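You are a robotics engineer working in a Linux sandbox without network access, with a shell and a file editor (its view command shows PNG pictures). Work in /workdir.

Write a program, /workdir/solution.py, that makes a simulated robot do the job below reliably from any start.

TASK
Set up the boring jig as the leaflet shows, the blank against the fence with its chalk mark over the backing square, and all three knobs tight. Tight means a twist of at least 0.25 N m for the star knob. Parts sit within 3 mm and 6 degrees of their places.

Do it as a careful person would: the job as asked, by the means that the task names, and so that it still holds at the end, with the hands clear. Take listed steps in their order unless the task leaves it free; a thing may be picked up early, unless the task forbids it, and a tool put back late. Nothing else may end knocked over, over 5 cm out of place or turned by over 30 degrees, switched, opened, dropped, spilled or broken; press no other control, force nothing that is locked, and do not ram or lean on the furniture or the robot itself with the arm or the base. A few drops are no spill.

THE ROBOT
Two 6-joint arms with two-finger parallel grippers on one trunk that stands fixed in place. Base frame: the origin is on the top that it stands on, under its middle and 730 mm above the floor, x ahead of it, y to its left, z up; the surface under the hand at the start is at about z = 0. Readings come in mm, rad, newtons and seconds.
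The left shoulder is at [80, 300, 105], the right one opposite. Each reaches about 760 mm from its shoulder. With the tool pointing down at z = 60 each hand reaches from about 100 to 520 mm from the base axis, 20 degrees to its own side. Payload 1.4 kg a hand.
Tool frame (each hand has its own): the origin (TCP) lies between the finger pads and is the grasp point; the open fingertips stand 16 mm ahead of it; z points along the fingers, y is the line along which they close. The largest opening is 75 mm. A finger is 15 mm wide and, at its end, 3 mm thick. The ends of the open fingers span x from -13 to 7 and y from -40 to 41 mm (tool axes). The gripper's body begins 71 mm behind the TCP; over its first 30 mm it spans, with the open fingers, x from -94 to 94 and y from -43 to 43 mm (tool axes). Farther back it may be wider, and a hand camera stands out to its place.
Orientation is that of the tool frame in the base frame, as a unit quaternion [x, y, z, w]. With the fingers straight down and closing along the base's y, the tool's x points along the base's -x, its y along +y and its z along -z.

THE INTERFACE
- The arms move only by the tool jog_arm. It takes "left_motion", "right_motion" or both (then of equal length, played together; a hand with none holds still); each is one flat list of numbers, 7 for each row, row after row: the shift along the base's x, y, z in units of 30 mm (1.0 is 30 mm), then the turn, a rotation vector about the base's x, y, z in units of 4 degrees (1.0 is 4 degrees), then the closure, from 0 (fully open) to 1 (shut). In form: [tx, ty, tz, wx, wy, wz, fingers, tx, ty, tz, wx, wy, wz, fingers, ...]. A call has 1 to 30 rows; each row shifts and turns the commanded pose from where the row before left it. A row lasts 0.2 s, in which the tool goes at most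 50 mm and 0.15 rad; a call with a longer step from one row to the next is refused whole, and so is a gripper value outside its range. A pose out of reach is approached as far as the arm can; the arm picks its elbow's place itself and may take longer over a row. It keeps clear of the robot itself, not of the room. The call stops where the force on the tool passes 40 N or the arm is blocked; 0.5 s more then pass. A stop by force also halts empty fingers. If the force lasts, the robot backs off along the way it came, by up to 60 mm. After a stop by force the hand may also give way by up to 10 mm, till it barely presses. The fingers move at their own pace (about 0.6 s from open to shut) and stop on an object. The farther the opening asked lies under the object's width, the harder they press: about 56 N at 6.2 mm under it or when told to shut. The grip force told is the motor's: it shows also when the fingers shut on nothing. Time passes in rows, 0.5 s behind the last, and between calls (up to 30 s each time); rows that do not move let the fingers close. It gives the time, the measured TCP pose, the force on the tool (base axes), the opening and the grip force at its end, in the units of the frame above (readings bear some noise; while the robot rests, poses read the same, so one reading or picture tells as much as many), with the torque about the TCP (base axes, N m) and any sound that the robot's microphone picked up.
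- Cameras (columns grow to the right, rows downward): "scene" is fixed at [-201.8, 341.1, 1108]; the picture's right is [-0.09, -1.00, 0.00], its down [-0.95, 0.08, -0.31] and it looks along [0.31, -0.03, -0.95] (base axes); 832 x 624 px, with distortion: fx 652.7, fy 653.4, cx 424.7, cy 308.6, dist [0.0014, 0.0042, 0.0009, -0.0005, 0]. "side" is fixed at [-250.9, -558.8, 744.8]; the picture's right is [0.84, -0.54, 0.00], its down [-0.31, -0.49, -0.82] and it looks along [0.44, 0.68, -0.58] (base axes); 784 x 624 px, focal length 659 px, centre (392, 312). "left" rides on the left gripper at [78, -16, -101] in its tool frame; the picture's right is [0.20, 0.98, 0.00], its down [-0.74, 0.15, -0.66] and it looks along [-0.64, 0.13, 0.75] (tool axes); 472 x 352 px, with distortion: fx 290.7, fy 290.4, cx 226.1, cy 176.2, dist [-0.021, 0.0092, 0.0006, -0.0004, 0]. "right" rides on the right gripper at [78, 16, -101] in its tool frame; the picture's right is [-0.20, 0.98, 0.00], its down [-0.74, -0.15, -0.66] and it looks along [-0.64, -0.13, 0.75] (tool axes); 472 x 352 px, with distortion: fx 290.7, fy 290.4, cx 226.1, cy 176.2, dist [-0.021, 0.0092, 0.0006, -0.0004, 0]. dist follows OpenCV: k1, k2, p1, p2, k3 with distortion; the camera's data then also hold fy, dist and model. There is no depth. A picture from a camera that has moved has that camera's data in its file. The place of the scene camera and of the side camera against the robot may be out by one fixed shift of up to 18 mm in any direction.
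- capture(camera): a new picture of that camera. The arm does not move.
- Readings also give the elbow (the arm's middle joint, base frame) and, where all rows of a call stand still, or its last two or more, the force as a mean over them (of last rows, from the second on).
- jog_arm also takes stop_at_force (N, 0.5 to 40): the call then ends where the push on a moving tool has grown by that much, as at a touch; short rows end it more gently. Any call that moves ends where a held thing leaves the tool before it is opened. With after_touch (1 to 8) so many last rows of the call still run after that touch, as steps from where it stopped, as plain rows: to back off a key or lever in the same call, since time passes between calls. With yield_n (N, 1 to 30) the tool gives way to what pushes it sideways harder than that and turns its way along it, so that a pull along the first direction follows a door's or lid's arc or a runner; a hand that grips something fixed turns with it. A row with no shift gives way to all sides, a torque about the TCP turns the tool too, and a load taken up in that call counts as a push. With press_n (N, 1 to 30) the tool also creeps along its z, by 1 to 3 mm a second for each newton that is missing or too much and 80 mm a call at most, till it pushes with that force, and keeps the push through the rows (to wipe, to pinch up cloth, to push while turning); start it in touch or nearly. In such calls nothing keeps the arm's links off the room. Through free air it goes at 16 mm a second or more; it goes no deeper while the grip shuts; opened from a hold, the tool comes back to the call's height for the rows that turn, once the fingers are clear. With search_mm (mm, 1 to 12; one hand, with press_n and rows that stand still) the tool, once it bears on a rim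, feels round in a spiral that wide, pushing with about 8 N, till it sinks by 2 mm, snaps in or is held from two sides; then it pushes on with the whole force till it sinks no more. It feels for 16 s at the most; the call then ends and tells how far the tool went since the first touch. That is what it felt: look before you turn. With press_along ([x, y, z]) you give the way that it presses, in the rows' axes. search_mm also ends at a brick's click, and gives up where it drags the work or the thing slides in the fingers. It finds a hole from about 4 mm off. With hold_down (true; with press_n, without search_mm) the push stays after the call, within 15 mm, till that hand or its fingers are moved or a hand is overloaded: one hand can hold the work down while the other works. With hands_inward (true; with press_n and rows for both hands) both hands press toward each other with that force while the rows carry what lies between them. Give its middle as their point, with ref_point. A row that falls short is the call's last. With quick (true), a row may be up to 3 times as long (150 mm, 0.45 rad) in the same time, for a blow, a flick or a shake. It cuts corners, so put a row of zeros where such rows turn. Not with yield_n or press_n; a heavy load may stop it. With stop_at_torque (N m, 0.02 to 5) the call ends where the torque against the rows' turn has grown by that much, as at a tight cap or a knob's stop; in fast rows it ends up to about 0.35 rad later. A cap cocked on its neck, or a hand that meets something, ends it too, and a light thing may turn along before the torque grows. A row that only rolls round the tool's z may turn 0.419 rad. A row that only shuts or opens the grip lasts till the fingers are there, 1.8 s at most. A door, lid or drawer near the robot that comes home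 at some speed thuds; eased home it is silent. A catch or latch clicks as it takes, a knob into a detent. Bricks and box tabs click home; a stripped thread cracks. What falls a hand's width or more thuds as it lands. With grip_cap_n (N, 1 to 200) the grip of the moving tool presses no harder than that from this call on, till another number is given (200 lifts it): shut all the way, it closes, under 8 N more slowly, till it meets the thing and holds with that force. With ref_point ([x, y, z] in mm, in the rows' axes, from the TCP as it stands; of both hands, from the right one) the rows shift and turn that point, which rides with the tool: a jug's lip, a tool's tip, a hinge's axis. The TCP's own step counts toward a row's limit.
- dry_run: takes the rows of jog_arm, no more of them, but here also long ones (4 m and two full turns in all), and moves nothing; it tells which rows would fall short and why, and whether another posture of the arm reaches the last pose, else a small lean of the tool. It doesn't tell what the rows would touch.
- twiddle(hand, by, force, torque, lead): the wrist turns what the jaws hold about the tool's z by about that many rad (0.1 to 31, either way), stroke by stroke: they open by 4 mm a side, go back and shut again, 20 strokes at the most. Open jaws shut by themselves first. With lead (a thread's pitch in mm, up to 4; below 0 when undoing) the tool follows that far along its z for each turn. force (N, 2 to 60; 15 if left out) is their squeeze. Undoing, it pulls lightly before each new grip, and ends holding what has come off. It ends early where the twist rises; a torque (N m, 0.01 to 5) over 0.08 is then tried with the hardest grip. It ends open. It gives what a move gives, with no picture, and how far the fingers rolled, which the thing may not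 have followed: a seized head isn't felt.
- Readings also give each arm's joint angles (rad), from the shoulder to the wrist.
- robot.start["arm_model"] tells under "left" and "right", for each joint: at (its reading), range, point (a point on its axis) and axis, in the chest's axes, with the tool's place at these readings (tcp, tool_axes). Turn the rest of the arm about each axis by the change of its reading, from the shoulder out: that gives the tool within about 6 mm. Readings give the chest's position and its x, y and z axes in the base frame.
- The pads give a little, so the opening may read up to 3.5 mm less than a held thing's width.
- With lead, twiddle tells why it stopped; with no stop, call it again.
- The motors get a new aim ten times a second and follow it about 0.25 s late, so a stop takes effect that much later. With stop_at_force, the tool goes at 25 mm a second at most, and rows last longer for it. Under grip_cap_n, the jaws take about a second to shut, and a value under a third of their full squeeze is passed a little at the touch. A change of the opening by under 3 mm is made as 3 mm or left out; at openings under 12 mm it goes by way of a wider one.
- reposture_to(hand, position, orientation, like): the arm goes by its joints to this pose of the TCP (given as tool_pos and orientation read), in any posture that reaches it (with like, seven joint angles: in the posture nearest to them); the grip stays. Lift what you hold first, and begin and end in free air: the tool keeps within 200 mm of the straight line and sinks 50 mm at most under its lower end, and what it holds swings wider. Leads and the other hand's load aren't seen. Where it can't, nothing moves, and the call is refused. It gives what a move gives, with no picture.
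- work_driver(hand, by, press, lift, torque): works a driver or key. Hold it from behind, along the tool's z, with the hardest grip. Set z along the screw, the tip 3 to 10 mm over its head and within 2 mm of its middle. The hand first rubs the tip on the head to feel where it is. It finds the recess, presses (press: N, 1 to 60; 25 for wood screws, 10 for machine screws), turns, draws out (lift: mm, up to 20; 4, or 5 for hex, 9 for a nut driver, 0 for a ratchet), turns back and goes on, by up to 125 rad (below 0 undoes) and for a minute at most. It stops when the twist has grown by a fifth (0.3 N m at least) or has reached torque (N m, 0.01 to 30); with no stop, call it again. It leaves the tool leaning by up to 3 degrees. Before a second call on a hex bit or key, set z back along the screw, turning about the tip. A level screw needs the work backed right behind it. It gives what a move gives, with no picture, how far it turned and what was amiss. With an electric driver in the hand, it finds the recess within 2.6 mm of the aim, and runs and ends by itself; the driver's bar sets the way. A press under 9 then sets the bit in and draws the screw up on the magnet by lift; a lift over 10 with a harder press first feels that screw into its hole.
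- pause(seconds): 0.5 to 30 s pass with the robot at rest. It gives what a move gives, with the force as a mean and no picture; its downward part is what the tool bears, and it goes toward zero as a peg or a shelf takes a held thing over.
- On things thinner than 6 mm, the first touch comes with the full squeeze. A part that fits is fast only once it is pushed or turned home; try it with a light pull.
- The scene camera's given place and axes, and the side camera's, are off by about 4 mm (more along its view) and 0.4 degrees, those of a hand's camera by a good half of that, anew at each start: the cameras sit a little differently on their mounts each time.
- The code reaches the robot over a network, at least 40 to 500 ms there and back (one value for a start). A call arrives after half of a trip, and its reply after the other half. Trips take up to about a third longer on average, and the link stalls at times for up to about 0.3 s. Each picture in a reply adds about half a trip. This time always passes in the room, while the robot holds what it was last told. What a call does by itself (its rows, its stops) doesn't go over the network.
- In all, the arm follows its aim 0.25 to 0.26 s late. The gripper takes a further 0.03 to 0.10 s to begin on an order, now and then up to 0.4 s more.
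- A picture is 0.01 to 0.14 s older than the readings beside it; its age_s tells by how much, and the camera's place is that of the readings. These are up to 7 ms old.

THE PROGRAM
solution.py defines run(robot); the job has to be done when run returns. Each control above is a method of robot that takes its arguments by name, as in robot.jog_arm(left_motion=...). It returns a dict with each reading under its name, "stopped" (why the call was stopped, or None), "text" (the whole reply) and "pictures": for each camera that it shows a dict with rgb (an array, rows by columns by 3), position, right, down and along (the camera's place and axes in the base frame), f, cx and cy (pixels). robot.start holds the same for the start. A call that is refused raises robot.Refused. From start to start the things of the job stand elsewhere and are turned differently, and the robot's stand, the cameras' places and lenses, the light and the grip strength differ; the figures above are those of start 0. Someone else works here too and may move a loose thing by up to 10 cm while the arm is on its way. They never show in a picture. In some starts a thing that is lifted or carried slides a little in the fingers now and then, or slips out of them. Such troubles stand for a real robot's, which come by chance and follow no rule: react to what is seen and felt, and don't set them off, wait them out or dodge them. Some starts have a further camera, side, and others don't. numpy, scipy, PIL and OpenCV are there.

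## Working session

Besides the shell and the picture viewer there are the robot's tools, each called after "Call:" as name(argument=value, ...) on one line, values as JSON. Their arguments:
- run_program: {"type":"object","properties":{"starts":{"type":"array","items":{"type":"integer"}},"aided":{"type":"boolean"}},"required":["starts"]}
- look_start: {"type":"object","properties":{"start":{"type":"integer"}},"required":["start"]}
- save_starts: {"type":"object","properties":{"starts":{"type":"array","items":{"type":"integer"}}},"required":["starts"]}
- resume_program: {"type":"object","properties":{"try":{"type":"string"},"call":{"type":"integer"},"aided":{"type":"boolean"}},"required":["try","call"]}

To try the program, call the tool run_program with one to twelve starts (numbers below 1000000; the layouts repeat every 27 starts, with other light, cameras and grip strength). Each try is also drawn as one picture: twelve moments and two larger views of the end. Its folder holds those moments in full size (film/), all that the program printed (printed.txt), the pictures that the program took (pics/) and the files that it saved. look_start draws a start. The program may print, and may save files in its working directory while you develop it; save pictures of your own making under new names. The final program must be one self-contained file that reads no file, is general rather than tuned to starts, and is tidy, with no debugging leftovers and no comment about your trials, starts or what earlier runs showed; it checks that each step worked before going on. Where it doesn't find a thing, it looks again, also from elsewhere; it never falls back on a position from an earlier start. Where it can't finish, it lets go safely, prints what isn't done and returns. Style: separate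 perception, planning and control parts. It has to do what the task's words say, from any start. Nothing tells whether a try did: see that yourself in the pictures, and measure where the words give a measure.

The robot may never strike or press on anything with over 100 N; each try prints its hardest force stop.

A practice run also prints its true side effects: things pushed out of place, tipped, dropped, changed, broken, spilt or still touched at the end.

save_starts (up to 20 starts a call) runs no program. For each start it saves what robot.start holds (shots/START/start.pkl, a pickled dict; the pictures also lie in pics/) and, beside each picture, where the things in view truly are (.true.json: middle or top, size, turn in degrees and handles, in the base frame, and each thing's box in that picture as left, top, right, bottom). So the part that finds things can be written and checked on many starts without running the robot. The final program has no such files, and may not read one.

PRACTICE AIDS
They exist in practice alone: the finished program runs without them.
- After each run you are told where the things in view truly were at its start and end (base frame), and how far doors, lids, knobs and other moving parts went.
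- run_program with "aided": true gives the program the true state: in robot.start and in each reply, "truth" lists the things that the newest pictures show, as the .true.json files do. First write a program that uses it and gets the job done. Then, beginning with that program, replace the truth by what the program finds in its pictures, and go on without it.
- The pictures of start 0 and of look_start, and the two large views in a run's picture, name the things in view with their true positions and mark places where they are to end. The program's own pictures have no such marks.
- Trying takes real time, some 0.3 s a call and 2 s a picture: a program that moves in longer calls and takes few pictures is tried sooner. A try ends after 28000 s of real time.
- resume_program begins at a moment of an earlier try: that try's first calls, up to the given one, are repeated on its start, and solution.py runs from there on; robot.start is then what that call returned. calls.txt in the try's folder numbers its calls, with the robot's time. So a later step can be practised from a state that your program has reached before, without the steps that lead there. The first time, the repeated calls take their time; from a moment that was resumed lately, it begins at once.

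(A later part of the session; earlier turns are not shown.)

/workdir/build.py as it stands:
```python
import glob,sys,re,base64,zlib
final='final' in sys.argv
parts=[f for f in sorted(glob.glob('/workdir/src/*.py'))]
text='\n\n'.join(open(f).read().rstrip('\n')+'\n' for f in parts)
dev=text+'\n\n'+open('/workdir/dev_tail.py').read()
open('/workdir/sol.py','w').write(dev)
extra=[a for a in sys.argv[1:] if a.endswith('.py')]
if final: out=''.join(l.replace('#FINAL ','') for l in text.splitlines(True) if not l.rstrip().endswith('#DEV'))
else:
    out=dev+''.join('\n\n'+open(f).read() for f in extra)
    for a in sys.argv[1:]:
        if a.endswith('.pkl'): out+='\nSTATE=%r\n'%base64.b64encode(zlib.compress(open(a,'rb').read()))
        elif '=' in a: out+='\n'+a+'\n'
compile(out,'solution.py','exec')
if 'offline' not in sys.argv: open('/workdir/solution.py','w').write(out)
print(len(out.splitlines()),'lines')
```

```bash
cd /workdir; cat src/A_skills.py | grep -v "#DEV"
```

```text
# ======================================================================================
# Control: going and looking
# ======================================================================================

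class Scout:
    """Moves the arms through free air and looks at things."""

    def __init__(self, robot):
        self.robot = robot
        self.world = World()
        self.arms = [Arm(robot, side) for side in SIDES]
        self.eyes = Eyes(robot, self.arms, self.world)
        self.planner = Planner(self.arms, self.world)
        for arm in self.arms:
            arm.model.mount = inverse(arm.read_pose) @ camera_pose(robot.start["pictures"][arm.side])

    def route(self, arm, goal):
        return self.planner.route(arm, goal, max(arm.opening, arm.asked_opening), arm.load_points)

    def go(self, arm, goal):
        """Travels to a joint pose; the other arm makes way if it has to."""
        path = self.route(arm, goal) if self.planner.apart(arm, goal) > 40 else None
        if path is None:
            self.park(self.planner.other(arm))
            path = self.route(arm, goal)
        if path is None or self.planner.apart(arm, goal) < 15:
            raise Trouble("there is no free way for the arm")
        arm.travel(path)

    def park(self, arm, inward=False):
        """Draws an arm in and swings it as far outward, or inward, as there is room."""
        for goal in self.planner.parking(arm)[::-1 if inward else 1]:
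            if np.abs(goal - arm.joints).max() < 0.05:
                return
            path = self.route(arm, goal)
            if path:
                return arm.travel(path)

    def open_wide(self, arm):
        """Opens the fingers fully, after rising as far as it takes for them to have room."""
        if arm.asked_opening < FULL_OPENING:
            arm.lift(self.planner.headroom(arm))
            arm.grip(FULL_OPENING)

    def view_from(self, arm, tool):
        """Takes the open hand to a pose and gives its camera's view."""
        self.open_wide(arm)
        self.go(arm, arm.joints_for(tool))
        return self.eyes.hand_view(arm)

    def prepare(self, arm):
        """Calibrates an arm before its first work; tells whether that was needed."""
        if arm.model.calibrated:
            return False
        self.open_wide(arm)
        shots = []
        for goal in self.planner.calibration_poses(arm):
            with contextlib.suppress(Trouble):
                self.go(arm, goal)
                shots.append(self.eyes.shot(arm))
        if not shots or not self.eyes.calibrate(arm, shots):
            raise Trouble(f"the {arm.side} hand's camera did not find the base")
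        return True

    def views_of(self, point, subject=None):
        """Hand camera views of a point from one viewpoint after another, each unlike those before it."""
        def effort(arm):
            return np.linalg.norm(point[:2] - shoulder(arm.sign)[:2]) + (0 if arm.model.calibrated else 300)

        for arm in sorted(self.arms, key=effort):
            near = arm.load is None and effort(arm) < 700
            if near and next(self.planner.viewpoints(arm, point, left_out=[subject]), None):
                self.prepare(arm)
                self.open_wide(arm)
                tried = []
                for _, goal in self.planner.viewpoints(arm, point, left_out=[subject]):
                    eye = arm.model.tool(goal) @ arm.model.mount
                    if len(tried) < 4 and all(distance(eye, other) > 70 for other in tried):
                        tried.append(eye)
                        with contextlib.suppress(Trouble):
                            self.go(arm, goal)
                            yield self.eyes.hand_view(arm)

    def inspect(self, thing):
        """Looks closely at a loose thing; if no camera gets a view of it, that is left to the hand that comes for it."""
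        views = 0
        for view in itertools.islice(self.views_of(thing.T[:3, 3], thing), 2):
            views += 1
            if self.eyes.study(view, thing):
                return
        if views:
            self.world.forget(thing)
            self.world.upset.add(thing.kind)
            raise Trouble(f"the {thing.kind.name} is not where it was")

    def find_base(self, arm):
        """Seeks the base anew with the fixed cameras."""
        self.park(arm)
        for camera in self.eyes.corrections:
            seen = self.eyes.base_in(self.eyes.fixed_view(camera), self.world.base.T, 130)
            if seen is not None:
                return self.world.set_base(levelled(seen, BASE_HEIGHT))
        raise Trouble("the base is not to be seen")

    def check(self, arm, part):
        """Makes sure by sight that a part is in its seat, and gives its pose; else it counts as loose again."""
        doubts = []
        for view in itertools.islice(itertools.chain([self.eyes.hand_view(arm)], self.views_of(part.T[:3, 3], part)), 3):
            seen = self.eyes.seen_at(view, part) if self.eyes.track_base(view) else None
            if seen and seen.support and in_place(seen.T, part.T, 4.5, 5):
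                return seen.T
            doubts += [seen] if seen else []
        if len(doubts) > 1:
            part.T, part.seat = max(doubts, key=lambda seen: seen.support).T, None
            self.world.upset.add(part.kind)
            raise Trouble(f"the {part.kind.name} is not in its seat")
        return part.T


# ======================================================================================
# Control: handling things
# ======================================================================================

# Where to try a part that does not go in at once, round by round:
# shifted along and across the fingers' faces, and turned by so many mm at its ends.
PECKS = (((0, 0, 0), (0, 0, 0), (.9, 0, 0), (-.9, 0, 0)),
         ((0, 0, 0), (0, .9, 0), (0, -.9, 0), (0, 0, 1), (0, 0, -1), (1.7, 0, 0), (-1.7, 0, 0)),
         ((0, 0, 0), (1, 1, 0), (-1, -1, 0), (1, -1, 0), (-1, 1, 0)),
         ((0, 0, 0), (2.6, 0, 0), (-2.6, 0, 0), (0, 1.7, 0), (0, -1.7, 0), (0, 0, 1.8), (0, 0, -1.8)))
PRESS = 7  # how far the soft arm aims beyond what it is to touch


class Hands(Scout):
    """Takes, puts, pushes and screws."""

    # ---- taking

    def come_over(self, arm, thing, tool, rise):
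        """Brings the open hand over a tool pose at a thing and looks; gives that pose for where the thing then is."""
        before = thing.T
        self.planner.shunned.append(tool)
        view = self.view_from(arm, shifted(tool, UP * rise))
        if thing.seat is not None:
            if not self.eyes.track_base(view):
                self.find_base(arm)
                raise Trouble("the base does not show clearly")
        elif not self.eyes.study(view, thing):
            raise Trouble(f"the {thing.kind.name} is not under the hand")
        thing.T = nearest_alike(thing.kind, thing.T, before)
        if not in_place(thing.T, before, 12, 15):
            self.planner.shunned.pop()
            raise Trouble(f"the {thing.kind.name} has moved")
        return thing.T @ inverse(before) @ tool

    def come_down(self, arm, tool, rise, opening):
        """Lowers the fingers to a tool pose."""
        arm.grip(opening)
        above = shifted(tool, UP * rise * 0.6)
        arm.settle(above, 1)
        if distance(arm.tool, above) < 8:
            arm.creep(tool)
        if distance(arm.tool, tool) > 3.5:
            arm.glide(shifted(tool, UP * rise))
            raise Trouble("the fingers met something on their way down")

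    def take(self, thing, plan):
        arm, grasp = plan.arm, plan.grasp
        rise = pick_rise(thing, thing.T @ grasp.T)
        tool = self.come_over(arm, thing, thing.T @ grasp.T, rise)
        self.come_down(arm, tool, rise, plan.opening)
        held = inverse(arm.tool) @ thing.T
        arm.grip(0)
        if not -6.5 < arm.opening - grasp.width < 4.5:
            self.withdraw(arm, plan.opening, rise)
            raise Trouble(f"the fingers did not close on the {thing.kind.name}")
        self.planner.shunned.pop()
        self.world.forget(thing)
        thing.astray = False
        arm.hold(thing, shifted(held, (0, inverse(grasp.T)[1, 3] - held[1, 3], 0)))
        arm.lift(rise)

    def withdraw(self, arm, opening, rise):
        """Opens a little, rises clear and opens fully; a finger that lies under the thing is first drawn out."""
        arm.grip(opening)
        if not from_above(arm.tool, 90, 30):
            with contextlib.suppress(OutOfReach):
                arm.glide(arm.tool @ pose(at=(0, 0, -32)), 4)
        arm.lift(rise)
        self.open_wide(arm)

    # ---- putting

    def goal(self, plan, nudge=offset()):
        """The tool pose that brings the held thing to its stop, or to an offset from that."""
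        base = self.world.base.T
        return base @ nudged(plan.stop, nudge) @ inverse(plan.arm.held)

    def sight(self, plan, closely):
        """Looks at the base and, if closely, at how the thing lies in the fingers; tells whether the base showed."""
        arm = plan.arm
        kind, view = arm.load.kind, self.eyes.hand_view(arm)
        arm.load.T = arm.tool @ arm.held
        found = not plan.step.touch or self.eyes.track_base(view, arm.load.solids())
        if closely:
            fit = self.eyes.in_hand(view, arm)
            held = nearest_alike(kind, inverse(arm.tool) @ fit.T, arm.held)
            if fit.support > 0.3 and self.planner.still_fits(plan, held):
                arm.held = held
        return found

    def hover(self, plan):
        """Brings the held thing over its place and looks, anew if the place turns out to be elsewhere."""
        arm, rise = plan.arm, UP * (plan.depth + LOOK_RISE)
        for _ in range(3):
            above = shifted(self.goal(plan), rise)
            if not in_place(arm.tool, above, 8, 8):
                self.go(arm, arm.joints_for(above))
            if not self.sight(plan, closely=True):
                self.find_base(arm)
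            elif distance(shifted(self.goal(plan), rise), above) < 14:
                return
        raise Trouble(f"the place of the {arm.load.kind.name} does not show clearly")

    def above_touch(self, plan):
        """How far the held thing is above the height at which it can first touch."""
        return (plan.arm.tool - self.goal(plan))[2, 3] - plan.depth

    def take_as_touching(self, plan):
        """Moves the held thing along the camera's line of sight, which pictures leave open, so that it just touches."""
        arm = plan.arm
        ray = arm.tool[:3, :3] @ (arm.model.mount - arm.held)[:3, 3]
        arm.held = inverse(arm.tool) @ shifted(arm.tool @ arm.held, -ray * (self.above_touch(plan) + 0.2) / ray[2])

    def gauge(self, plan):
        """Sets the held thing down just beside its place, to learn by touch how it lies in the fingers."""
        arm, goal = plan.arm, self.goal(plan)
        beside = shifted(goal, UP * plan.depth + goal[:3, 1] * np.copysign(6, -goal[:3, 1] @ self.world.base.T[:3, 1]))
        arm.ease(shifted(beside, UP * 6))
        for press in (PRESS - 1, PRESS + 4):
            arm.ease(shifted(beside, -UP * press), 4)
            if self.above_touch(plan) > 3 - press:
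                self.take_as_touching(plan)
                break
        arm.glide(shifted(arm.tool, UP * 5))

    def enter(self, plan, spots, gauged):
        """Pecks at one spot after another until the held thing sinks in or its thread takes; tells whether it did."""
        arm = plan.arm
        for i, spot in enumerate(spots):
            def touch():
                goal = self.goal(plan, offset(yaw=spot[2] / plan.step.kind.shape.radius / DEG))
                return shifted(goal, spot[0] * np.cross(goal[:3, 1], UP) + spot[1] * goal[:3, 1] + UP * plan.depth)

            arm.settle(shifted(touch(), UP * 3.5), 0.6 if i else 1.5)
            if not i:
                self.sight(plan, closely=False)
                if np.abs(arm.tool - touch())[:2, 3].max() > 0.5:
                    arm.settle(shifted(touch(), UP * 3.5), 0.6)
            arm.ease(shifted(touch(), -UP * PRESS), 4)
            if gauged and self.above_touch(plan) > 0.6:
                self.take_as_touching(plan)
            elif self.above_touch(plan) > 3:  # it has slid down in the fingers
                arm.held = inverse(arm.tool) @ shifted(arm.tool @ arm.held, -UP * self.above_touch(plan))
                return False
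            elif plan.step.kind is KNOB:
                arm.play(arm.aims(swung(shifted(touch(), -UP * 4), (self.world.base.T @ plan.stop)[:3, 3], angle)
                                  for angle in np.linspace(0, plan.step.onward[-1][2], 13)[1:]), stop_at_torque=0.35)
                if not arm.lifts_freely():
                    return True
                continue
            elif self.above_touch(plan) < -min(2.5, plan.step.touch - plan.step.leeway):
                return True
            arm.glide(shifted(arm.tool, UP * 4))
        return False

    def lower(self, plan):
        """Lowers a thing that has entered its place; tells whether it came near enough to its seat."""
        arm, goal = plan.arm, self.goal(plan)
        for _ in range(int(plan.depth / 8) + 3):
            before = (arm.tool - goal)[2, 3]
            if before < 0.6:
                break
            arm.ease(shifted(goal, UP * max(before - 9, -3)), 4)
            if before - (arm.tool - goal)[2, 3] < min(2.5, 0.25 * before):
                break
        return self.above_touch(plan) + plan.step.touch < plan.step.leeway

    def let_go(self, arm, seat=None):
        """Leaves the held thing where it is, fitted at a seat or else loose."""
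        thing, arm.load = arm.load, None
        thing.T, thing.seat = arm.tool @ arm.held if seat is None else self.world.base.T @ seat, seat
        self.world.things.append(thing)
        arm.lift(0.5)
        self.withdraw(arm, max(arm.width + 1.5, arm.opening + 1.5) + RELEASE, pick_rise(thing, arm.tool))

    def lay_down(self, plan):
        """Sets the held thing down loose at the plan's stop."""
        thing = plan.arm.load
        self.hover(plan)
        self.lower(plan)
        if self.above_touch(plan) > 9:
            self.planner.shunned.append(self.goal(plan))
            raise Trouble(f"the {thing.kind.name} does not come down")
        self.let_go(plan.arm)
        thing.T = self.world.base.T @ plan.step.seat

    def put(self, plan):
        """Brings the held thing to its seat, a knob onto the start of its thread, and lets go."""
        arm, step, kind = plan.arm, plan.step, plan.step.kind
        gauged = kind.shape.radius < 60
        self.planner.shunned.append(self.goal(plan))
        for spots in PECKS:
            self.hover(plan)
            if gauged:
                self.gauge(plan)
            if self.enter(plan, spots, gauged) and (kind is KNOB or self.lower(plan)):
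                break
            arm.lift(LOOK_RISE - self.above_touch(plan))
        else:
            raise Trouble(f"the {kind.name} does not go into its place")
        self.planner.shunned.pop()
        if kind is KNOB:  # under a twist, the fingers come to lie on two lobes each
            closing = self.world.base.T[:3, :3].T @ arm.tool[:3, 1]
            yaw = np.arctan2(-closing[0], closing[1]) + (30 * DEG if arm.opening > 39 else 0)
            return self.let_go(arm, pose(rot_z(yaw), plan.stop[:3, 3]))
        last = offset()
        for last in step.onward:
            arm.glide(self.goal(plan, last), 2.5)
        if kind is PIN:  # pushed outward, the pins leave the blank the most room
            arm.ease(self.goal(plan, offset(x=2.5 * np.sign(plan.stop[0, 3]), z=self.above_touch(plan) + plan.depth)))
        end = nudged(plan.stop, last)
        self.let_go(arm, shifted(end, UP * (step.seat - end)[2, 3]))

    def free_hand(self, plan):
        """After a trouble: lays down what the hand still holds, or notes about where it fell."""
        arm, thing = plan.arm, plan.arm.load
        with contextlib.suppress(Trouble):
            arm.width = arm.opening
            if arm.opening > 1 and arm.lifts_freely():
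                arm.lift(np.clip(LOOK_RISE - self.above_touch(plan), 0, 55))
                return self.lay_down(self.planner.way_back(plan))
        if arm.load:
            thing.astray = True
            self.world.upset.add(thing.kind)
            with contextlib.suppress(Trouble):
                at = (arm.tool @ arm.held)[:3, 3]
                fall = apply(arm.tool @ arm.held, thing.kind.points)[:, 2].min() - self.world.floors(at)[0]
                if arm.opening > 1:
                    arm.glide(shifted(arm.tool, -UP * (fall + 2)), stop_at_force=10)
                else:
                    arm.held = inverse(arm.tool) @ shifted(arm.tool @ arm.held, -UP * fall)
            self.let_go(arm)

    def carry(self, thing, plan, to_seat):
        """Takes a thing and puts it in its seat or lays it down; come what may, the hand ends empty."""
        try:
            self.take(thing, plan)
            self.put(plan) if to_seat else self.lay_down(plan)
        finally:
            if plan.arm.load:
                self.free_hand(plan)

    # ---- pushing and screwing

    def push(self, thing, push, home=False):
        """Pushes a thing with shut fingers; if it is to go home, the aim goes on until they are past its way's end."""
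        arm, before = push.arm, thing.T
        start = self.come_over(arm, thing, push.start, PUSH_RISE)
        shift = (thing.T @ inverse(before))[:3, :3] @ push.shift
        ahead = unit(shift)
        end = shifted(start, shift + PUSH_GAP * ahead)
        try:
            self.come_down(arm, start, PUSH_RISE, 0)
            arm.glide(shifted(end, ahead * 6 * home), 3)
            for beyond in (7, 10, 13) if home else ():
                if (arm.tool - end)[:3, 3] @ ahead < 1.5:
                    arm.ease(shifted(end, ahead * beyond), 4)
            thing.T = shifted(thing.T, shift)
            self.planner.shunned.pop()
            arm.glide(shifted(arm.tool, -ahead * 7))
            arm.lift(PUSH_RISE)
        finally:
            self.open_wide(arm)

    def push_home(self, part, seat):
        """Pushes a part on the base against the fence, again if a gap still shows."""
        for _ in range(3):
            shift = self.world.base.T[:3, 1] * max((seat - part.seat)[1, 3], 1)
            while True:
                push = self.planner.push(part, shift, asides=(0, 10, 20))
                if push is None:
                    raise Trouble(f"the fingers have no room to push the {part.kind.name}")
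                if not self.prepare(push.arm):
                    break
            self.push(part, push, home=True)
            part.seat, part.T = seat, self.world.base.T @ seat
            seen = self.check(push.arm, part)
            gap = (seat - inverse(self.world.base.T) @ seen)[1, 3]
            if gap < 1.5:
                return
            part.seat = shifted(seat, (0, -gap, 0))
            part.T = self.world.base.T @ part.seat

    def tighten(self, knob, seat):
        """Runs a knob that is on its thread down to the seat and tightens it."""
        while True:
            wrench = self.planner.wrench(knob)
            if wrench is None:
                raise Trouble("the wrist has no room to turn the star knob")
            arm, grasp, span = wrench
            if not self.prepare(arm):
                break
        rise = pick_rise(knob, knob.T @ grasp.T)
        tool = self.come_over(arm, knob, knob.T @ grasp.T, rise)
        self.come_down(arm, tool, rise, KNOB_OPENING)
        screwing = Screwing(arm, tool, knob.T[:3, 3], span, (knob.seat - seat)[2, 3])
        try:
            screwing.finish()
        finally:
            knob.seat = nudged(knob.seat, offset(z=-screwing.sunk(screwing.turned), yaw=screwing.angle / DEG))
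            knob.T = self.world.base.T @ knob.seat
            self.withdraw(arm, KNOB_OPENING, rise)


class Screwing:
    """Turns a knob down its stud stroke by stroke; angles count from the pose in which it is first gripped."""
    LOBE = 60 * DEG
    TIGHT = 0.6  # N m as read; the wrist's own friction makes up about 0.15 of it

    def __init__(self, arm, tool, centre, span, length):
        self.arm, self.tool, self.centre, self.length = arm, tool, centre, length
        self.low, self.high = span
        self.angle = self.turned = 0.

    def sunk(self, turned):
        return min(turned / (2 * np.pi) * THREAD_PITCH, self.length)

    def swing(self, angle, holding, **options):
        """Turns the hand to an angle; tells whether it got there."""
        steps = np.linspace(0, angle - self.angle, int(abs(angle - self.angle) / 0.135) + 2)[1:]
        poses = [shifted(swung(self.tool, self.centre, self.angle + step), -UP * self.sunk(self.turned - holding * step))
                 for step in steps]
        done = self.arm.play(self.arm.aims(poses), **options)
        if not done:
            angle += turn_of(self.arm.tool[:3, :3] @ poses[-1][:3, :3].T)[2]
            angle += 2 * np.pi * (angle < self.low - 0.2)
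        self.turned += holding * (self.angle - angle)
        self.angle = angle
        return done

    def grip(self):
        """Goes back by whole lobes as far as the wrist can, and grips."""
        self.arm.grip(KNOB_OPENING)
        lobes = (self.high - self.angle + 0.02) // self.LOBE
        if lobes > 0 and not self.swing(self.angle + lobes * self.LOBE, False):
            raise Trouble("the hand was stopped on its way round the star knob")
        if distance(self.arm.aim, self.arm.read_pose) > 7:
            self.arm.rest()
            self.swing(self.angle, False)
        self.arm.grip(0)
        if not 33 < self.arm.opening < 44:
            raise Trouble("the fingers did not close on the star knob")

    def finish(self):
        """Runs the knob down in long strokes until the twist rises, then tightens it in short steps."""
        self.grip()
        snug, twists = False, [0.]
        while self.turned < 2 * np.pi * (self.length / THREAD_PITCH + 3):
            if self.angle - self.low < 9 * DEG:
                self.grip()
            if snug:
                self.swing(self.angle - 7 * DEG, True)
                twists.append(self.arm.torque[2])
                if twists[-1] > self.TIGHT and twists[-2] > 0.7 * self.TIGHT:
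                    return self.swing(self.angle + 4 * DEG, True)
                snug = len(twists) < 6 or max(twists[-3:]) > 0.3
            else:
                snug, twists = not self.swing(self.low, True, stop_at_torque=0.3), [0.]
        raise Trouble("the star knob does not get tight")
```

```bash
cd /workdir; awk '{ if ($1 != p+1) print "gap before", $0; p=$1 }' runs/037_start276/calls.txt; wc -l runs/037_start276/calls.txt; tail -2 runs/037_start276/calls.txt; ls runs/037_start276/pics/*.png | sed 's/.*\///; s/.png//' | tr '\n' ' '; echo; awk '{printf "%s", ($4=="capture"?"c":($4=="jog_arm"?"j":"?"))} END{print ""}' runs/037_start276/calls.txt; grep -l "refused" runs/*/log.txt runs/*/printed.txt 2>/dev/null
```

```text
671 runs/037_start276/calls.txt
670 1612.8 s jog_arm
671 1615.2 s jog_arm
000_left 000_right 000_scene 000_side 003_left 005_left 008_left 010_left 013_left 016_left 018_left 021_left 023_left 029_scene 030_side 032_scene 033_side 038_scene 039_side 043_left 046_right 048_right 050_right 053_right 055_right 057_right 062_right 064_right 066_right 069_right 073_right 081_right 092_left 095_left 103_left 109_left 125_left 131_left 159_left 164_left 172_left 175_left 177_left 185_left 189_left 205_left 207_left 209_left 218_left 223_left 231_left 234_left 236_left 243_left 249_left 255_left 257_left 259_left 267_left 272_left 283_left 348_left 350_left 358_left 363_left 375_left 430_left 445_left 448_left 455_left 463_left 474_left 476_left 482_left 491_left 497_left 508_left 510_left 515_left 524_left 529_left 537_left 539_right 543_left 551_left 553_left 571_left 583_left 585_left 589_left 596_left 603_left 613_left 615_left 618_left 627_left 636_left 638_left 645_left 650_left 662_left 
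jcjcjcjcjcjcjcjcjcjjjccccjjccjcjcjcjcjcjcjcjjjcjcjcjc??jcjjjjjjcjjjjjjjjjcjcjjjjjjjcjjjjcjjjjjjjjjjjjjjcjjjjcjjjjjjjjjjjjjjjjjjjjjjjjjcjjjjcjjjjjjjcjcjcjjjjjjjcjjcjjjjjjjjjjjjjjcjcjcjjjjjjjcjjjjcjjjjjjjcjcjcjjjjjjcjjjjcjjjjjcjcjcjjjjjjcjjjjcjjjjjjjjjcjjjjjjjjjjjjjjjjjjjjjjjjjjjjjjjjjjjjjjjjjjjjjjjjjjjjjjjjjjjjcjcjjjjjjcjjjjcjjjjjjjjjjjcjjjjjjjjjjjjjjjjjjjjjjjjjjjjjjjjjjjjjjjjjjjjjjjjjjcjjjjjjjjjjjjjcjjcjjjjjjcjjjjjjcjjjjjjjjjjcjc????jcjjjjjjjjcjjjjcjjjjjjjjjjcjc??jjcjjjjjjjjcjjjjcjjjjjjcjcjj?cjjjjjjjcjcjjjjjjjjjjjjjjjjcjjjjjjjjjjjcjc??jcjjjjjjcjjjjjcjjjjjjjjjcjc?jcjjjjjjjjcjjjjjjjcjcjjjjjjcjjjjcjjjjjjjjjjjcjjjjjjjjjjjjjjjjjjjjjjjjjjjjjjjjjjjjjjjjjjjjjjjjjjjjjjjjj
runs/033_start15/log.txt
runs/033_start2/log.txt
runs/033_start3/log.txt
runs/037_start276/printed.txt
```

```bash
cd /workdir; for r in 033_start15 033_start2 033_start3; do echo == $r; grep -B8 -A3 "refused" runs/$r/log.txt | cut -c1-170 | head -40; done; grep -l "stopped on its way" runs/0[23]*/printed.txt
```

```text
== 033_start15
537/936   examine heel block [1.04 0.61 0.8  1.04 0.6  0.8 ] [ 1.39 -0.57 -0.39 -0.01 -0.04 -1.38]
537/936  plan left 0 0.05 51 True 4.0 [ 35. -69.   9.]
538/939     travel 5 [-0.54 -1.09 -2.82]
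539/939   examine heel block [1.11 0.65 0.78 1.11 0.65 0.78] [ 0.43  0.23  0.16 -0.06  0.03  0.16]
541/943     settle [ 0.57 -0.47  0.35] [ 0.28  0.06  0.55 -0.77  0.19  0.91]
542/945     creep [ 0.19 -0.01 -0.61] [-0.8 -0.5  0.3]
543/946     gripped 35.0 36 49.8
545/950 DROP heel block 6 7 [207.84 163.59  63.82]
547/952 FREE HAND 34.7 Trouble('a move was refused (row 1 steps farther than a row can; nothing moved)')
548/953     pull [ 0.07 -0.2   5.34] [-0.3  0.9 -0.6] -0.03 34.7
549/957     travel 7 [-0.52 -0.79 -2.12]
550/957   in hand 0.11 82 [-0.37  0.12 -0.1 ] [-0.03 -0.2   0.07]
550/957   or slid 0.52 71 [-15.    -0.47  12.22] [ 0.22 -5.34 -0.37]
551/960     travel 1 [-0.65 -0.42 -1.2 ]
552/960   in hand 0.54 85 [-0.06 -0.11  0.28] [-0.01  0.4  -0.17]
552/960   or slid 0.74 86 [-1.46  0.32  2.06] [ 0.01  3.2  -0.16]
553/963     lower [0.33 0.1  2.46] [ 0.  -1.4  1.5]
554/966     lower [ 0.45 -0.43 -1.53] [ 0.5 -1.6  0.5]
558/970 TROUBLE a move was refused (row 1 steps farther than a row can; nothing moved)
559/973     travel 5 [-0.46 -1.08 -3.33]
560/973   examine heel block [0.46 0.5  0.35 0.45 0.5  0.35] [-1.15  0.63  0.02 -0.09  0.03 -1.26]
560/973  plan left 0 0.83 39 True 4.0 [ 35. -69.   9.]
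== 033_start2
71/168  plan left 16 0.21 55 True 40.0 [ 0.  53.4 15. ]
72/174     travel 15 [0.63 1.13 0.94]
73/174   examine fence [1.34 0.78 0.85 1.33 0.78 0.85] [ 0.34  2.6   0.37 -0.09  0.17 -0.06]
73/174   slid 1.34 0.78 0.85 0.09 [0.34 2.68 0.36]
75/179     settle [ 0.13  0.1  -0.47] [-0.14 -0.22  0.3  -0.41  0.14  0.08]
76/182     creep [ 0.07 -0.26 -0.4 ] [-1.  -0.7 -1. ]
77/183     gripped 39.8 40 53.6
79/187 DROP fence 6 7 [328.3  348.93 101.61]
81/189 FREE HAND 39.8 Trouble('a move was refused (row 1 steps farther than a row can; nothing moved)')
82/191     pull [-2.85 -0.54  1.82] [-6.3  0.1 -5.1] -0.05 39.8
84/193    stopped: stopped in row 2 (left hand): the force on the tool changed by as much as was asked; the commanded pose now lies on the row's line, as far along as the
88/198 TROUBLE a move was refused (row 1 steps farther than a row can; nothing moved)
89/201     travel 4 [1.4  0.83 0.25]
90/201   examine fence [0.17 0.15 0.46 0.13 0.12 0.43] [-1.14 -0.95 -0.48 -0.   -0.    0.84]
90/201   slid 0.21 0.22 0.36 0.03 [  -3.64 -129.05   -0.56]
== 033_start3
77/178   examine fence [1.2  0.7  0.87 0.96 0.56 0.85] [-0.1   1.06 -0.29  0.01  0.    0.17]
77/178   slid 1.2 0.7 0.87 0.08 [-0.1   1.06 -0.31]
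77/178   examine clamp bar [0. 0. 0.] [0. 0. 0. 0. 0. 0.]
77/178   slid 0.0 0.0 0.0 0.0 [-0.06  0.41  0.  ]
79/182     settle [-0.17 -0.09  0.13] [-0.07 -0.05  0.3  -0.28  0.05 -0.03]
80/184     creep [ 0.62  1.01 -0.41] [-0.7 -0.2  1.1]
81/186     gripped 39.8 40 56.2
83/189 DROP fence 7 8 [329.45 445.93 101.2 ]
85/191 FREE HAND 39.5 Trouble('a move was refused (row 1 steps farther than a row can; nothing moved)')
86/192     pull [-2.73 -1.68  1.77] [-1.8 -0.5 -3.1] -0.06 39.5
88/194    stopped: stopped in row 2 (left hand): the force on the tool changed by as much as was asked; the commanded pose now lies on the row's line, as far along as the
92/198 TROUBLE a move was refused (row 1 steps farther than a row can; nothing moved)
93/202     travel 6 [ 1.68  1.27 -4.49]
94/202   examine fence [0.08 0.11 0.29 0.09 0.1  0.34] [-0.62 -6.95  1.61  0.    0.    0.25]
94/202   slid 0.11 0.15 0.29 0.05 [  -6.21 -117.06    2.07]
runs/022_start9/printed.txt
runs/030_start214/printed.txt
runs/031_start226/printed.txt
runs/037_start280/printed.txt
```

```bash
cd /workdir; python3 build.py && wc -l solution.py; cat dev_tail.py | head -80
```

```text
2943 lines
2943 solution.py
import sys, pickle, io, time, base64, zlib, os
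np.set_printoptions(linewidth=200, suppress=True, precision=2)
_LOG = []; _REC = []; SKIP = (); LIMIT = 3600
def log(*a):
    if not _REC and "LOUD" not in os.environ: return
    if not _LOG: _LOG.append(open('log.txt', 'w'))
    print('%d/%.0f' % (_REC[0].n, _REC[0].t) if _REC else '', *[round(float(x), 2) if isinstance(x, (float, np.floating)) else x for x in a], file=_LOG[0], flush=True)
def show(T): return np.r_[T[:3, 3], np.degrees(turn_of(T[:3, :3]))]
def keep(name, *data):
    if _REC: pickle.dump(data, open(name + '.pkl', 'wb'))
def overlay(view, things, zoom=1.5, others=()):
    im = cv2.resize(view.rgb[..., ::-1], None, fx=zoom, fy=zoom, interpolation=cv2.INTER_CUBIC)
    for c in cv2.findContours(view.hidden.astype(np.uint8), cv2.RETR_LIST, cv2.CHAIN_APPROX_SIMPLE)[0]:
        cv2.polylines(im, [(c * zoom).astype(np.int32)], True, (255, 128, 0), 1)
    for k, (shape, T) in enumerate(things):
        uv = visible_edges(view, shape, T, others)[1]
        for p in uv: cv2.circle(im, tuple(np.round(((p + .5) * zoom - .5) * 16).astype(int).tolist()), 10, ((0, 255, 0), (0, 0, 255))[k % 2], -1, cv2.LINE_AA, 4)
    return im
def snap(view, name, things, others=()):
    if _REC:
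        cv2.imwrite('o_%04d_%s.jpg' % (_REC[0].n, name), overlay(view, things, 1.5, others))
        pickle.dump((view.T, view.focal, view.centre, view.lens, view.bench_colour, cv2.imencode('.png', view.rgb)[1], cv2.imencode('.png', view.hidden)[1], [T for _, T in things]), open('v_%04d_%s.pkl' % (_REC[0].n, name), 'wb'))
class Rec:
    def __init__(s, robot, n=0): s._r = robot; s.n = n; s.t = 0; s.start = robot.start; s.Refused = robot.Refused; _REC[:] = [s]
    def __getattr__(s, k):
        f = getattr(s._r, k)
        def g(**a):
            if s.t > LIMIT: raise SystemExit
            r = f(**a); s.n += 1; s.t = r.get('time', s.t); return r
        return g
class _P(pickle.Pickler):
    def persistent_id(s, o):
        if isinstance(o, Rec): return 'robot'
        if isinstance(o, Kind): return 'kind ' + o.name
        if isinstance(o, type) and globals().get(o.__name__) is o and o.__module__ == Kind.__module__: return 'class ' + o.__name__
class _U(pickle.Unpickler):
    def persistent_load(s, i):
        if i == 'robot': return _REC[0] if _REC else None
        if i[:5] == 'class': return globals()[i[6:]]
        return next(k for k in list(globals().values()) if isinstance(k, Kind) and k.name == i[5:])
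_DONE = [0]
def checkpoint(hands, **extra):
    if not _REC: return
    _DONE[0] = extra.setdefault('done', _DONE[0])
    for a in hands.arms: a.reply = {k: v for k, v in a.reply.items() if k != 'pictures'}
    with open('state_%04d.pkl' % _REC[0].n, 'wb') as f: _P(f).dump(dict(hands=hands, n=_REC[0].n, **extra))
def restore(robot, blob):
    Rec(robot); d = _U(io.BytesIO(zlib.decompress(base64.b64decode(blob)))).load(); _REC[0].n = d['n']
    job = Job.__new__(Job); h = job.hands = d['hands']; job.world, job.eyes, job.planner = h.world, h.eyes, h.planner
    job.parts = {}; job.steps = leaflet_steps(); job.done = _DONE[0] = d['done']
    return job, d
_run = run
def run(robot):
    try:
        if 'STATE' in globals():
            job, d = restore(robot, STATE)
            return experiment(job, d) if 'experiment' in globals() else job.work()
        _run(Rec(robot))
    except SystemExit: log('exit')
    except Exception:
        import traceback; log(traceback.format_exc()); print(traceback.format_exc()[-300:])
```

Call:
run_program(starts=[276,280,277])

```text
start 276: the program ran to its end; ended at 1729 s after 942 calls; force stops 0; side effects: none; picture: runs/038_start276/film.png
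truly, at the start (base frame, mm): backing square middle [144.0, -197.0, 6.0], turned 86.0 degrees; beech fence middle [439.0, 60.0, 15.0], turned 98.0 degrees; washer middle [323.0, 423.0, 25.0], turned -87.0 degrees; stop pin middle [374.0, 526.0, 18.0], turned -10.0 degrees; washer middle [273.0, 420.0, 25.0], turned -87.0 degrees; stop pin middle [141.0, 244.0, 18.0], turned 1.0 degrees; opener blank middle [306.0, -190.0, 11.0], turned -65.0 degrees; heel block middle [119.0, 14.0, 13.0], turned -47.0 degrees; clamp bar middle [77.0, 101.0, 7.0], turned 155.0 degrees; star knob middle [394.0, 391.0, 27.0], turned -82.0 degrees; star knob middle [390.0, 311.0, 19.0], turned 148.0 degrees; star knob middle [326.0, 359.0, 27.0], turned -87.0 degrees; cross screwdriver middle [338.0, -325.0, 15.0], turned 0.0 degrees; knob board middle [333.0, 391.0, 14.0], turned -87.0 degrees; jig base middle [278.0, 150.0, 41.0], turned -90.0 degrees; cast opener middle [258.0, -415.0, 17.0], turned 0.0 degrees
truly, at the end (base frame, mm): backing square middle [289.0, 181.0, 32.0], turned 180.0 degrees; beech fence middle [332.0, 151.0, 53.0], turned 90.0 degrees; washer middle [332.0, 35.0, 69.0], turned -147.0 degrees; stop pin middle [290.0, 221.0, 40.0], turned -62.0 degrees; stop pin middle [288.0, 70.0, 40.0], turned -57.0 degrees; opener blank middle [289.0, 146.0, 49.0], turned -90.0 degrees; heel block middle [210.0, 116.0, 47.0], turned -91.0 degrees; clamp bar middle [243.0, 117.0, 67.0], turned -91.0 degrees; star knob middle [334.0, 265.0, 83.0], turned 103.0 degrees; star knob middle [244.0, 116.0, 86.0], turned -29.0 degrees; star knob middle [332.0, 35.0, 83.0], turned 45.0 degrees; cast opener middle [258.0, -415.0, 17.0], turned 0.0 degrees; stop holder middle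 [208.0, 385.0, 10.0], turned -90.0 degrees; knob board middle [332.0, 391.0, 14.0], turned -87.0 degrees; cross screwdriver middle [338.0, -325.0, 15.0], turned 0.0 degrees; oak backboard middle [318.0, -650.0, 41.0], turned -90.0 degrees
Trying again: the fingers met something on their way down.
The jig is set up.

start 280: the program ran to its end; ended at 1668 s after 631 calls; force stops 0; side effects: none; picture: runs/038_start280/film.png
truly, at the start (base frame, mm): backing square middle [281.0, -305.0, 6.0], turned 151.0 degrees; beech fence middle [411.0, -98.0, 15.0], turned -89.0 degrees; washer middle [325.0, 224.0, 25.0], turned -86.0 degrees; stop pin middle [136.0, 5.0, 18.0], turned -166.0 degrees; washer middle [275.0, 220.0, 25.0], turned -86.0 degrees; stop pin middle [343.0, 308.0, 18.0], turned 44.0 degrees; opener blank middle [205.0, -428.0, 11.0], turned -37.0 degrees; heel block middle [181.0, -328.0, 13.0], turned 175.0 degrees; clamp bar middle [497.0, -269.0, 7.0], turned -2.0 degrees; star knob middle [361.0, 276.0, 19.0], turned 10.0 degrees; star knob middle [439.0, 173.0, 12.0], turned 92.0 degrees; star knob middle [268.0, 149.0, 27.0], turned -72.0 degrees; knob board middle [335.0, 192.0, 14.0], turned -86.0 degrees; stop holder middle [208.0, 185.0, 10.0], turned -90.0 degrees; cross screwdriver middle [338.0, -525.0, 15.0], turned 0.0 degrees; jig base middle [278.0, -50.0, 41.0], turned -90.0 degrees
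truly, at the end (base frame, mm): backing square middle [288.0, -19.0, 32.0], turned 180.0 degrees; beech fence middle [332.0, -50.0, 53.0], turned -90.0 degrees; washer middle [331.0, -165.0, 69.0], turned -132.0 degrees; stop pin middle [288.0, -131.0, 40.0], turned -125.0 degrees; washer middle [331.0, 65.0, 69.0], turned -102.0 degrees; stop pin middle [288.0, 21.0, 40.0], turned -46.0 degrees; opener blank middle [289.0, -56.0, 49.0], turned -90.0 degrees; heel block middle [209.0, -84.0, 47.0], turned -90.0 degrees; clamp bar middle [242.0, -85.0, 67.0], turned 90.0 degrees; star knob middle [243.0, -85.0, 86.0], turned 148.0 degrees; star knob middle [332.0, 65.0, 83.0], turned -136.0 degrees; star knob middle [331.0, -165.0, 83.0], turned 166.0 degrees; cross screwdriver middle [338.0, -525.0, 15.0], turned 0.0 degrees; cast opener middle [258.0, -615.0, 17.0], turned 0.0 degrees; knob board middle [335.0, 192.0, 14.0], turned -86.0 degrees; stop holder middle [208.0, 185.0, 10.0], turned -90.0 degrees
Trying again: the arm was stopped on its way.
Trying again: the star knob is not under the hand.
The jig is set up.

start 277: the program ran to its end; ended at 1366 s after 619 calls; force stops 0; side effects: none; picture: runs/038_start277/film.png
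truly, at the start (base frame, mm): backing square middle [148.0, 233.0, 6.0], turned -102.0 degrees; beech fence middle [442.0, 435.0, 15.0], turned -76.0 degrees; washer middle [335.0, 727.0, 25.0], turned -90.0 degrees; stop pin middle [22.0, 676.0, 18.0], turned 173.0 degrees; washer middle [285.0, 727.0, 25.0], turned -90.0 degrees; stop pin middle [329.0, 794.0, 18.0], turned -178.0 degrees; opener blank middle [378.0, 76.0, 11.0], turned 38.0 degrees; heel block middle [94.0, 443.0, 13.0], turned 176.0 degrees; clamp bar middle [435.0, 183.0, 7.0], turned -91.0 degrees; star knob middle [413.0, 798.0, 12.0], turned 157.0 degrees; star knob middle [474.0, 671.0, 12.0], turned -2.0 degrees; star knob middle [389.0, 643.0, 27.0], turned 169.0 degrees; cross screw middle [463.0, -242.0, 24.0], turned -90.0 degrees; thumb nut middle [463.0, -353.0, 23.0], turned -90.0 degrees; oak backboard middle [318.0, -350.0, 41.0], turned -90.0 degrees; screw block middle [463.0, -220.0, 11.0], turned -90.0 degrees
truly, at the end (base frame, mm): backing square middle [288.0, 480.0, 32.0], turned -180.0 degrees; beech fence middle [331.0, 450.0, 53.0], turned -90.0 degrees; washer middle [332.0, 336.0, 69.0], turned -134.0 degrees; stop pin middle [288.0, 521.0, 40.0], turned 128.0 degrees; washer middle [332.0, 565.0, 69.0], turned -105.0 degrees; stop pin middle [289.0, 369.0, 40.0], turned 137.0 degrees; opener blank middle [288.0, 445.0, 49.0], turned -90.0 degrees; heel block middle [210.0, 415.0, 47.0], turned 90.0 degrees; clamp bar middle [243.0, 414.0, 67.0], turned -90.0 degrees; star knob middle [332.0, 335.0, 83.0], turned -76.0 degrees; star knob middle [243.0, 415.0, 86.0], turned -149.0 degrees; star knob middle [332.0, 565.0, 83.0], turned -14.0 degrees; cross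 screw middle [463.0, -242.0, 24.0], turned -90.0 degrees; thumb nut middle [463.0, -353.0, 23.0], turned -90.0 degrees; oak backboard middle [318.0, -350.0, 41.0], turned -90.0 degrees; screw block middle [463.0, -220.0, 11.0], turned -90.0 degrees
Trying again: the backing square is not under the hand.
Trying again: the backing square is not under the hand.
Trying again: the backing square is not where it was.
The jig is set up.
```

```bash
cd /workdir; cp final_037.py solution.py; for r in 038_start276 038_start280 038_start277; do echo == $r; grep -B9 -A3 "TROUBLE" runs/$r/log.txt | cut -c1-260; grep "adrift\|stopped:" runs/$r/log.txt | grep -v torque | cut -c1-200; done
```

```text
== 038_start276
481/1009     dry run left hand would fall short: row 8, 9 (row 8: the arm would meet the robot's body; short by
482/1009     dry run every row is in reach
482/1009  plan right haul [39.95  2.03  0.  ]
483/1041     travel 24 [0.02 0.17 0.41]
485/1050     travel 35 [-0.88 -0.35 -1.36]
486/1050   examine stop pin [0.69 0.41 0.65 0.14 0.14 0.41] [ 4.38  2.13 -0.49 -0.06  0.03  1.13]
486/1050   examine clamp bar [0.69 0.87 0.88] [ 4.02  2.85 -0.01 -0.   -0.   -0.29]
488/1054     settle [-0.74  0.06  0.92] [-0.1   0.04  0.19 -0.17 -0.27 -0.14]
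489/1055     creep [ -0.43  -0.63 -12.57] [-1.  -7.2  0. ]
491/1058 TROUBLE the fingers met something on their way down 
493/1068     travel 36 [ 0.26  0.3  -8.29]
493/1068    adrift [ 0.26  0.3  -8.29] [-1.8  2.2 -2. ]
494/1069    rested [ 0.09 -0.09  0.  ]
493/1068    adrift [ 0.26  0.3  -8.29] [-1.8  2.2 -2. ]
668/1145    adrift [-0.3   0.39 -8.34] [0.8 0.5 1.4]
717/1234    adrift [ 2.26 -0.05  2.6 ] [-0.1  0.7 -0.8]
== 038_start280
387/1023 STEP heel block
388/1031     travel 23 [-0.01 -0.59 -0.83]
389/1031   examine heel block [1.01 0.59 0.71 0.99 0.58 0.71] [-1.06  1.39 -0.6   0.05 -0.02  0.63]
389/1031   examine blank [1.25 0.73 0.75] [-2.17 -0.58  2.28  0.05  0.04 -0.03]
390/1031     dry run every row is in reach
390/1031  plan right 0 0.08 51 True 4.0 [ 35. -69.   9.]
391/1036    stopped: None 46.17 [ 1.  -0.2  1.2]
391/1036    adrift [-1.11 -0.87 -0.84] [ 1.  -0.2  1.2]
392/1037    rested [-0.01 -0.16  0.04]
392/1037 TROUBLE the arm was stopped on its way 
393/1041     travel 6 [-0.68 -0.29  0.04]
394/1041   examine heel block [1.07 0.63 0.66 1.03 0.6  0.66] [ 0.14 -1.11 -0.4  -0.01  0.   -0.73]
394/1041   examine blank [1.09 0.64 0.65] [-0.33 -1.69 -2.65  0.   -0.12 -0.01]
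--
513/1311   examine star knob [0.21 0.24 0.35 0.19 0.21 0.36] [-5.41 -6.29  3.02  0.07 47.51 20.  ]
514/1326     travel 10 [-1.4   0.78  1.7 ]
515/1326   examine star knob [0.81 0.47 0.69 0.46 0.29 0.62] [ -0.62  -8.71   5.28 -89.13  -1.72  13.23]
515/1326   examine knob board [0.98 0.71 0.54 0.97 0.69 0.54] [-2.16 -1.72  1.04 -0.04 -0.07 -0.17]
516/1326     dry run every row is in reach
516/1326  plan left -43 3.71 57 False 0.0 [-85. -48.  12.]
518/1340     travel 25 [-1.25  0.53  1.8 ]
519/1340   examine star knob [0.39 0.44 0.35 0.04 0.12 0.11] [ 0.03  1.02 -0.96 12.21  1.25  2.99]
519/1340   examine star knob [0.39 0.44 0.35 0.04 0.12 0.11] [ 0.03  1.02 -0.96 12.21  1.25  2.99]
519/1340 TROUBLE the star knob is not under the hand 
520/1347     travel 15 [-1.84  0.95  1.03]
521/1347   examine star knob [0.64 0.49 0.5  0.24 0.26 0.37] [ 0.81 -1.74  0.05 -1.88 -0.54 -0.67]
521/1347   examine knob board [0.61 0.64 0.37 0.67 0.61 0.43] [-0.92 -1.97 -0.72 -0.09 -0.05 -0.36]
391/1036    stopped: None 46.17 [ 1.  -0.2  1.2]
391/1036    adrift [-1.11 -0.87 -0.84] [ 1.  -0.2  1.2]
== 038_start277
46/102   or slid 0.4 130 [ 0.98  0.01 -0.43] [ 0.11 -2.77 -0.06]
47/106     lower [-0.17  0.15  3.38] [ 0.6  0.7 -0.1]
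48/108     lower [ 0.54  0.03 -0.33] [0.5 1.2 2.1]
53/116     travel 10 [-0.86  0.66  0.09]
54/116   examine backing square [0.5  0.56 0.35 0.5  0.56 0.35] [ 0.96  0.09  0.1   0.01 -0.05 -0.04]
54/116  plan left 0 2.55 59 True 12.0 [-30.  10.  -6.]
55/120     travel 10 [-0.53  0.98 -0.28]
56/120   examine backing square [0.25 0.46 0.21 0.25 0.46 0.21] [-0.25  1.56 -1.43 -0.01 -0.03  0.21]
56/120   examine backing square [0.25 0.46 0.21 0.25 0.46 0.21] [-0.25  1.56 -1.43 -0.01 -0.03  0.21]
56/120 TROUBLE the backing square is not under the hand 
57/125     travel 10 [-0.25  0.5   0.5 ]
58/125   examine backing square [0.51 0.57 0.34 0.51 0.57 0.34] [-0.22 -0.22 -0.12  0.   -0.05 -0.22]
59/125     dry run every row is in reach
59/125  plan left 0 2.69 59 True 12.0 [-30.  10.  -6.]
60/128     travel 5 [-0.51  1.04 -0.28]
61/128   examine backing square [0.37 0.45 0.31 0.37 0.45 0.31] [ 0.45  0.21 -0.53 -0.01  0.01  0.21]
61/128   examine backing square [0.37 0.45 0.31 0.37 0.45 0.31] [ 0.45  0.21 -0.53 -0.01  0.01  0.21]
61/128 TROUBLE the backing square is not under the hand 
62/131     travel 2 [-0.27  0.55  0.38]
63/131   examine backing square [0.38 0.44 0.34 0.38 0.43 0.34] [ 0.22  0.36 -0.29  0.01 -0.03  0.28]
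63/131   examine backing square [0.38 0.44 0.34 0.38 0.43 0.34] [ 0.22  0.36 -0.29  0.01 -0.03  0.28]
64/136     travel 10 [-0.76  0.89 -0.82]
65/136   examine backing square [0.37 0.42 0.34 0.37 0.42 0.34] [-0.21  0.63 -0.52  0.04  0.    0.4 ]
65/136   examine backing square [0.37 0.42 0.34 0.37 0.42 0.34] [-0.21  0.63 -0.52  0.04  0.    0.4 ]
65/136 TROUBLE the backing square is not where it was 
66/140     travel 7 [-0.28  0.9  -0.07]
67/140   search ['backing square']
68/140   search []
153/312    adrift [2.41 0.13 1.13] [-0.6 -5.7 -0.7]
394/898    adrift [-0.07  0.78 -2.54] [1.1 2.1 0.8]
```

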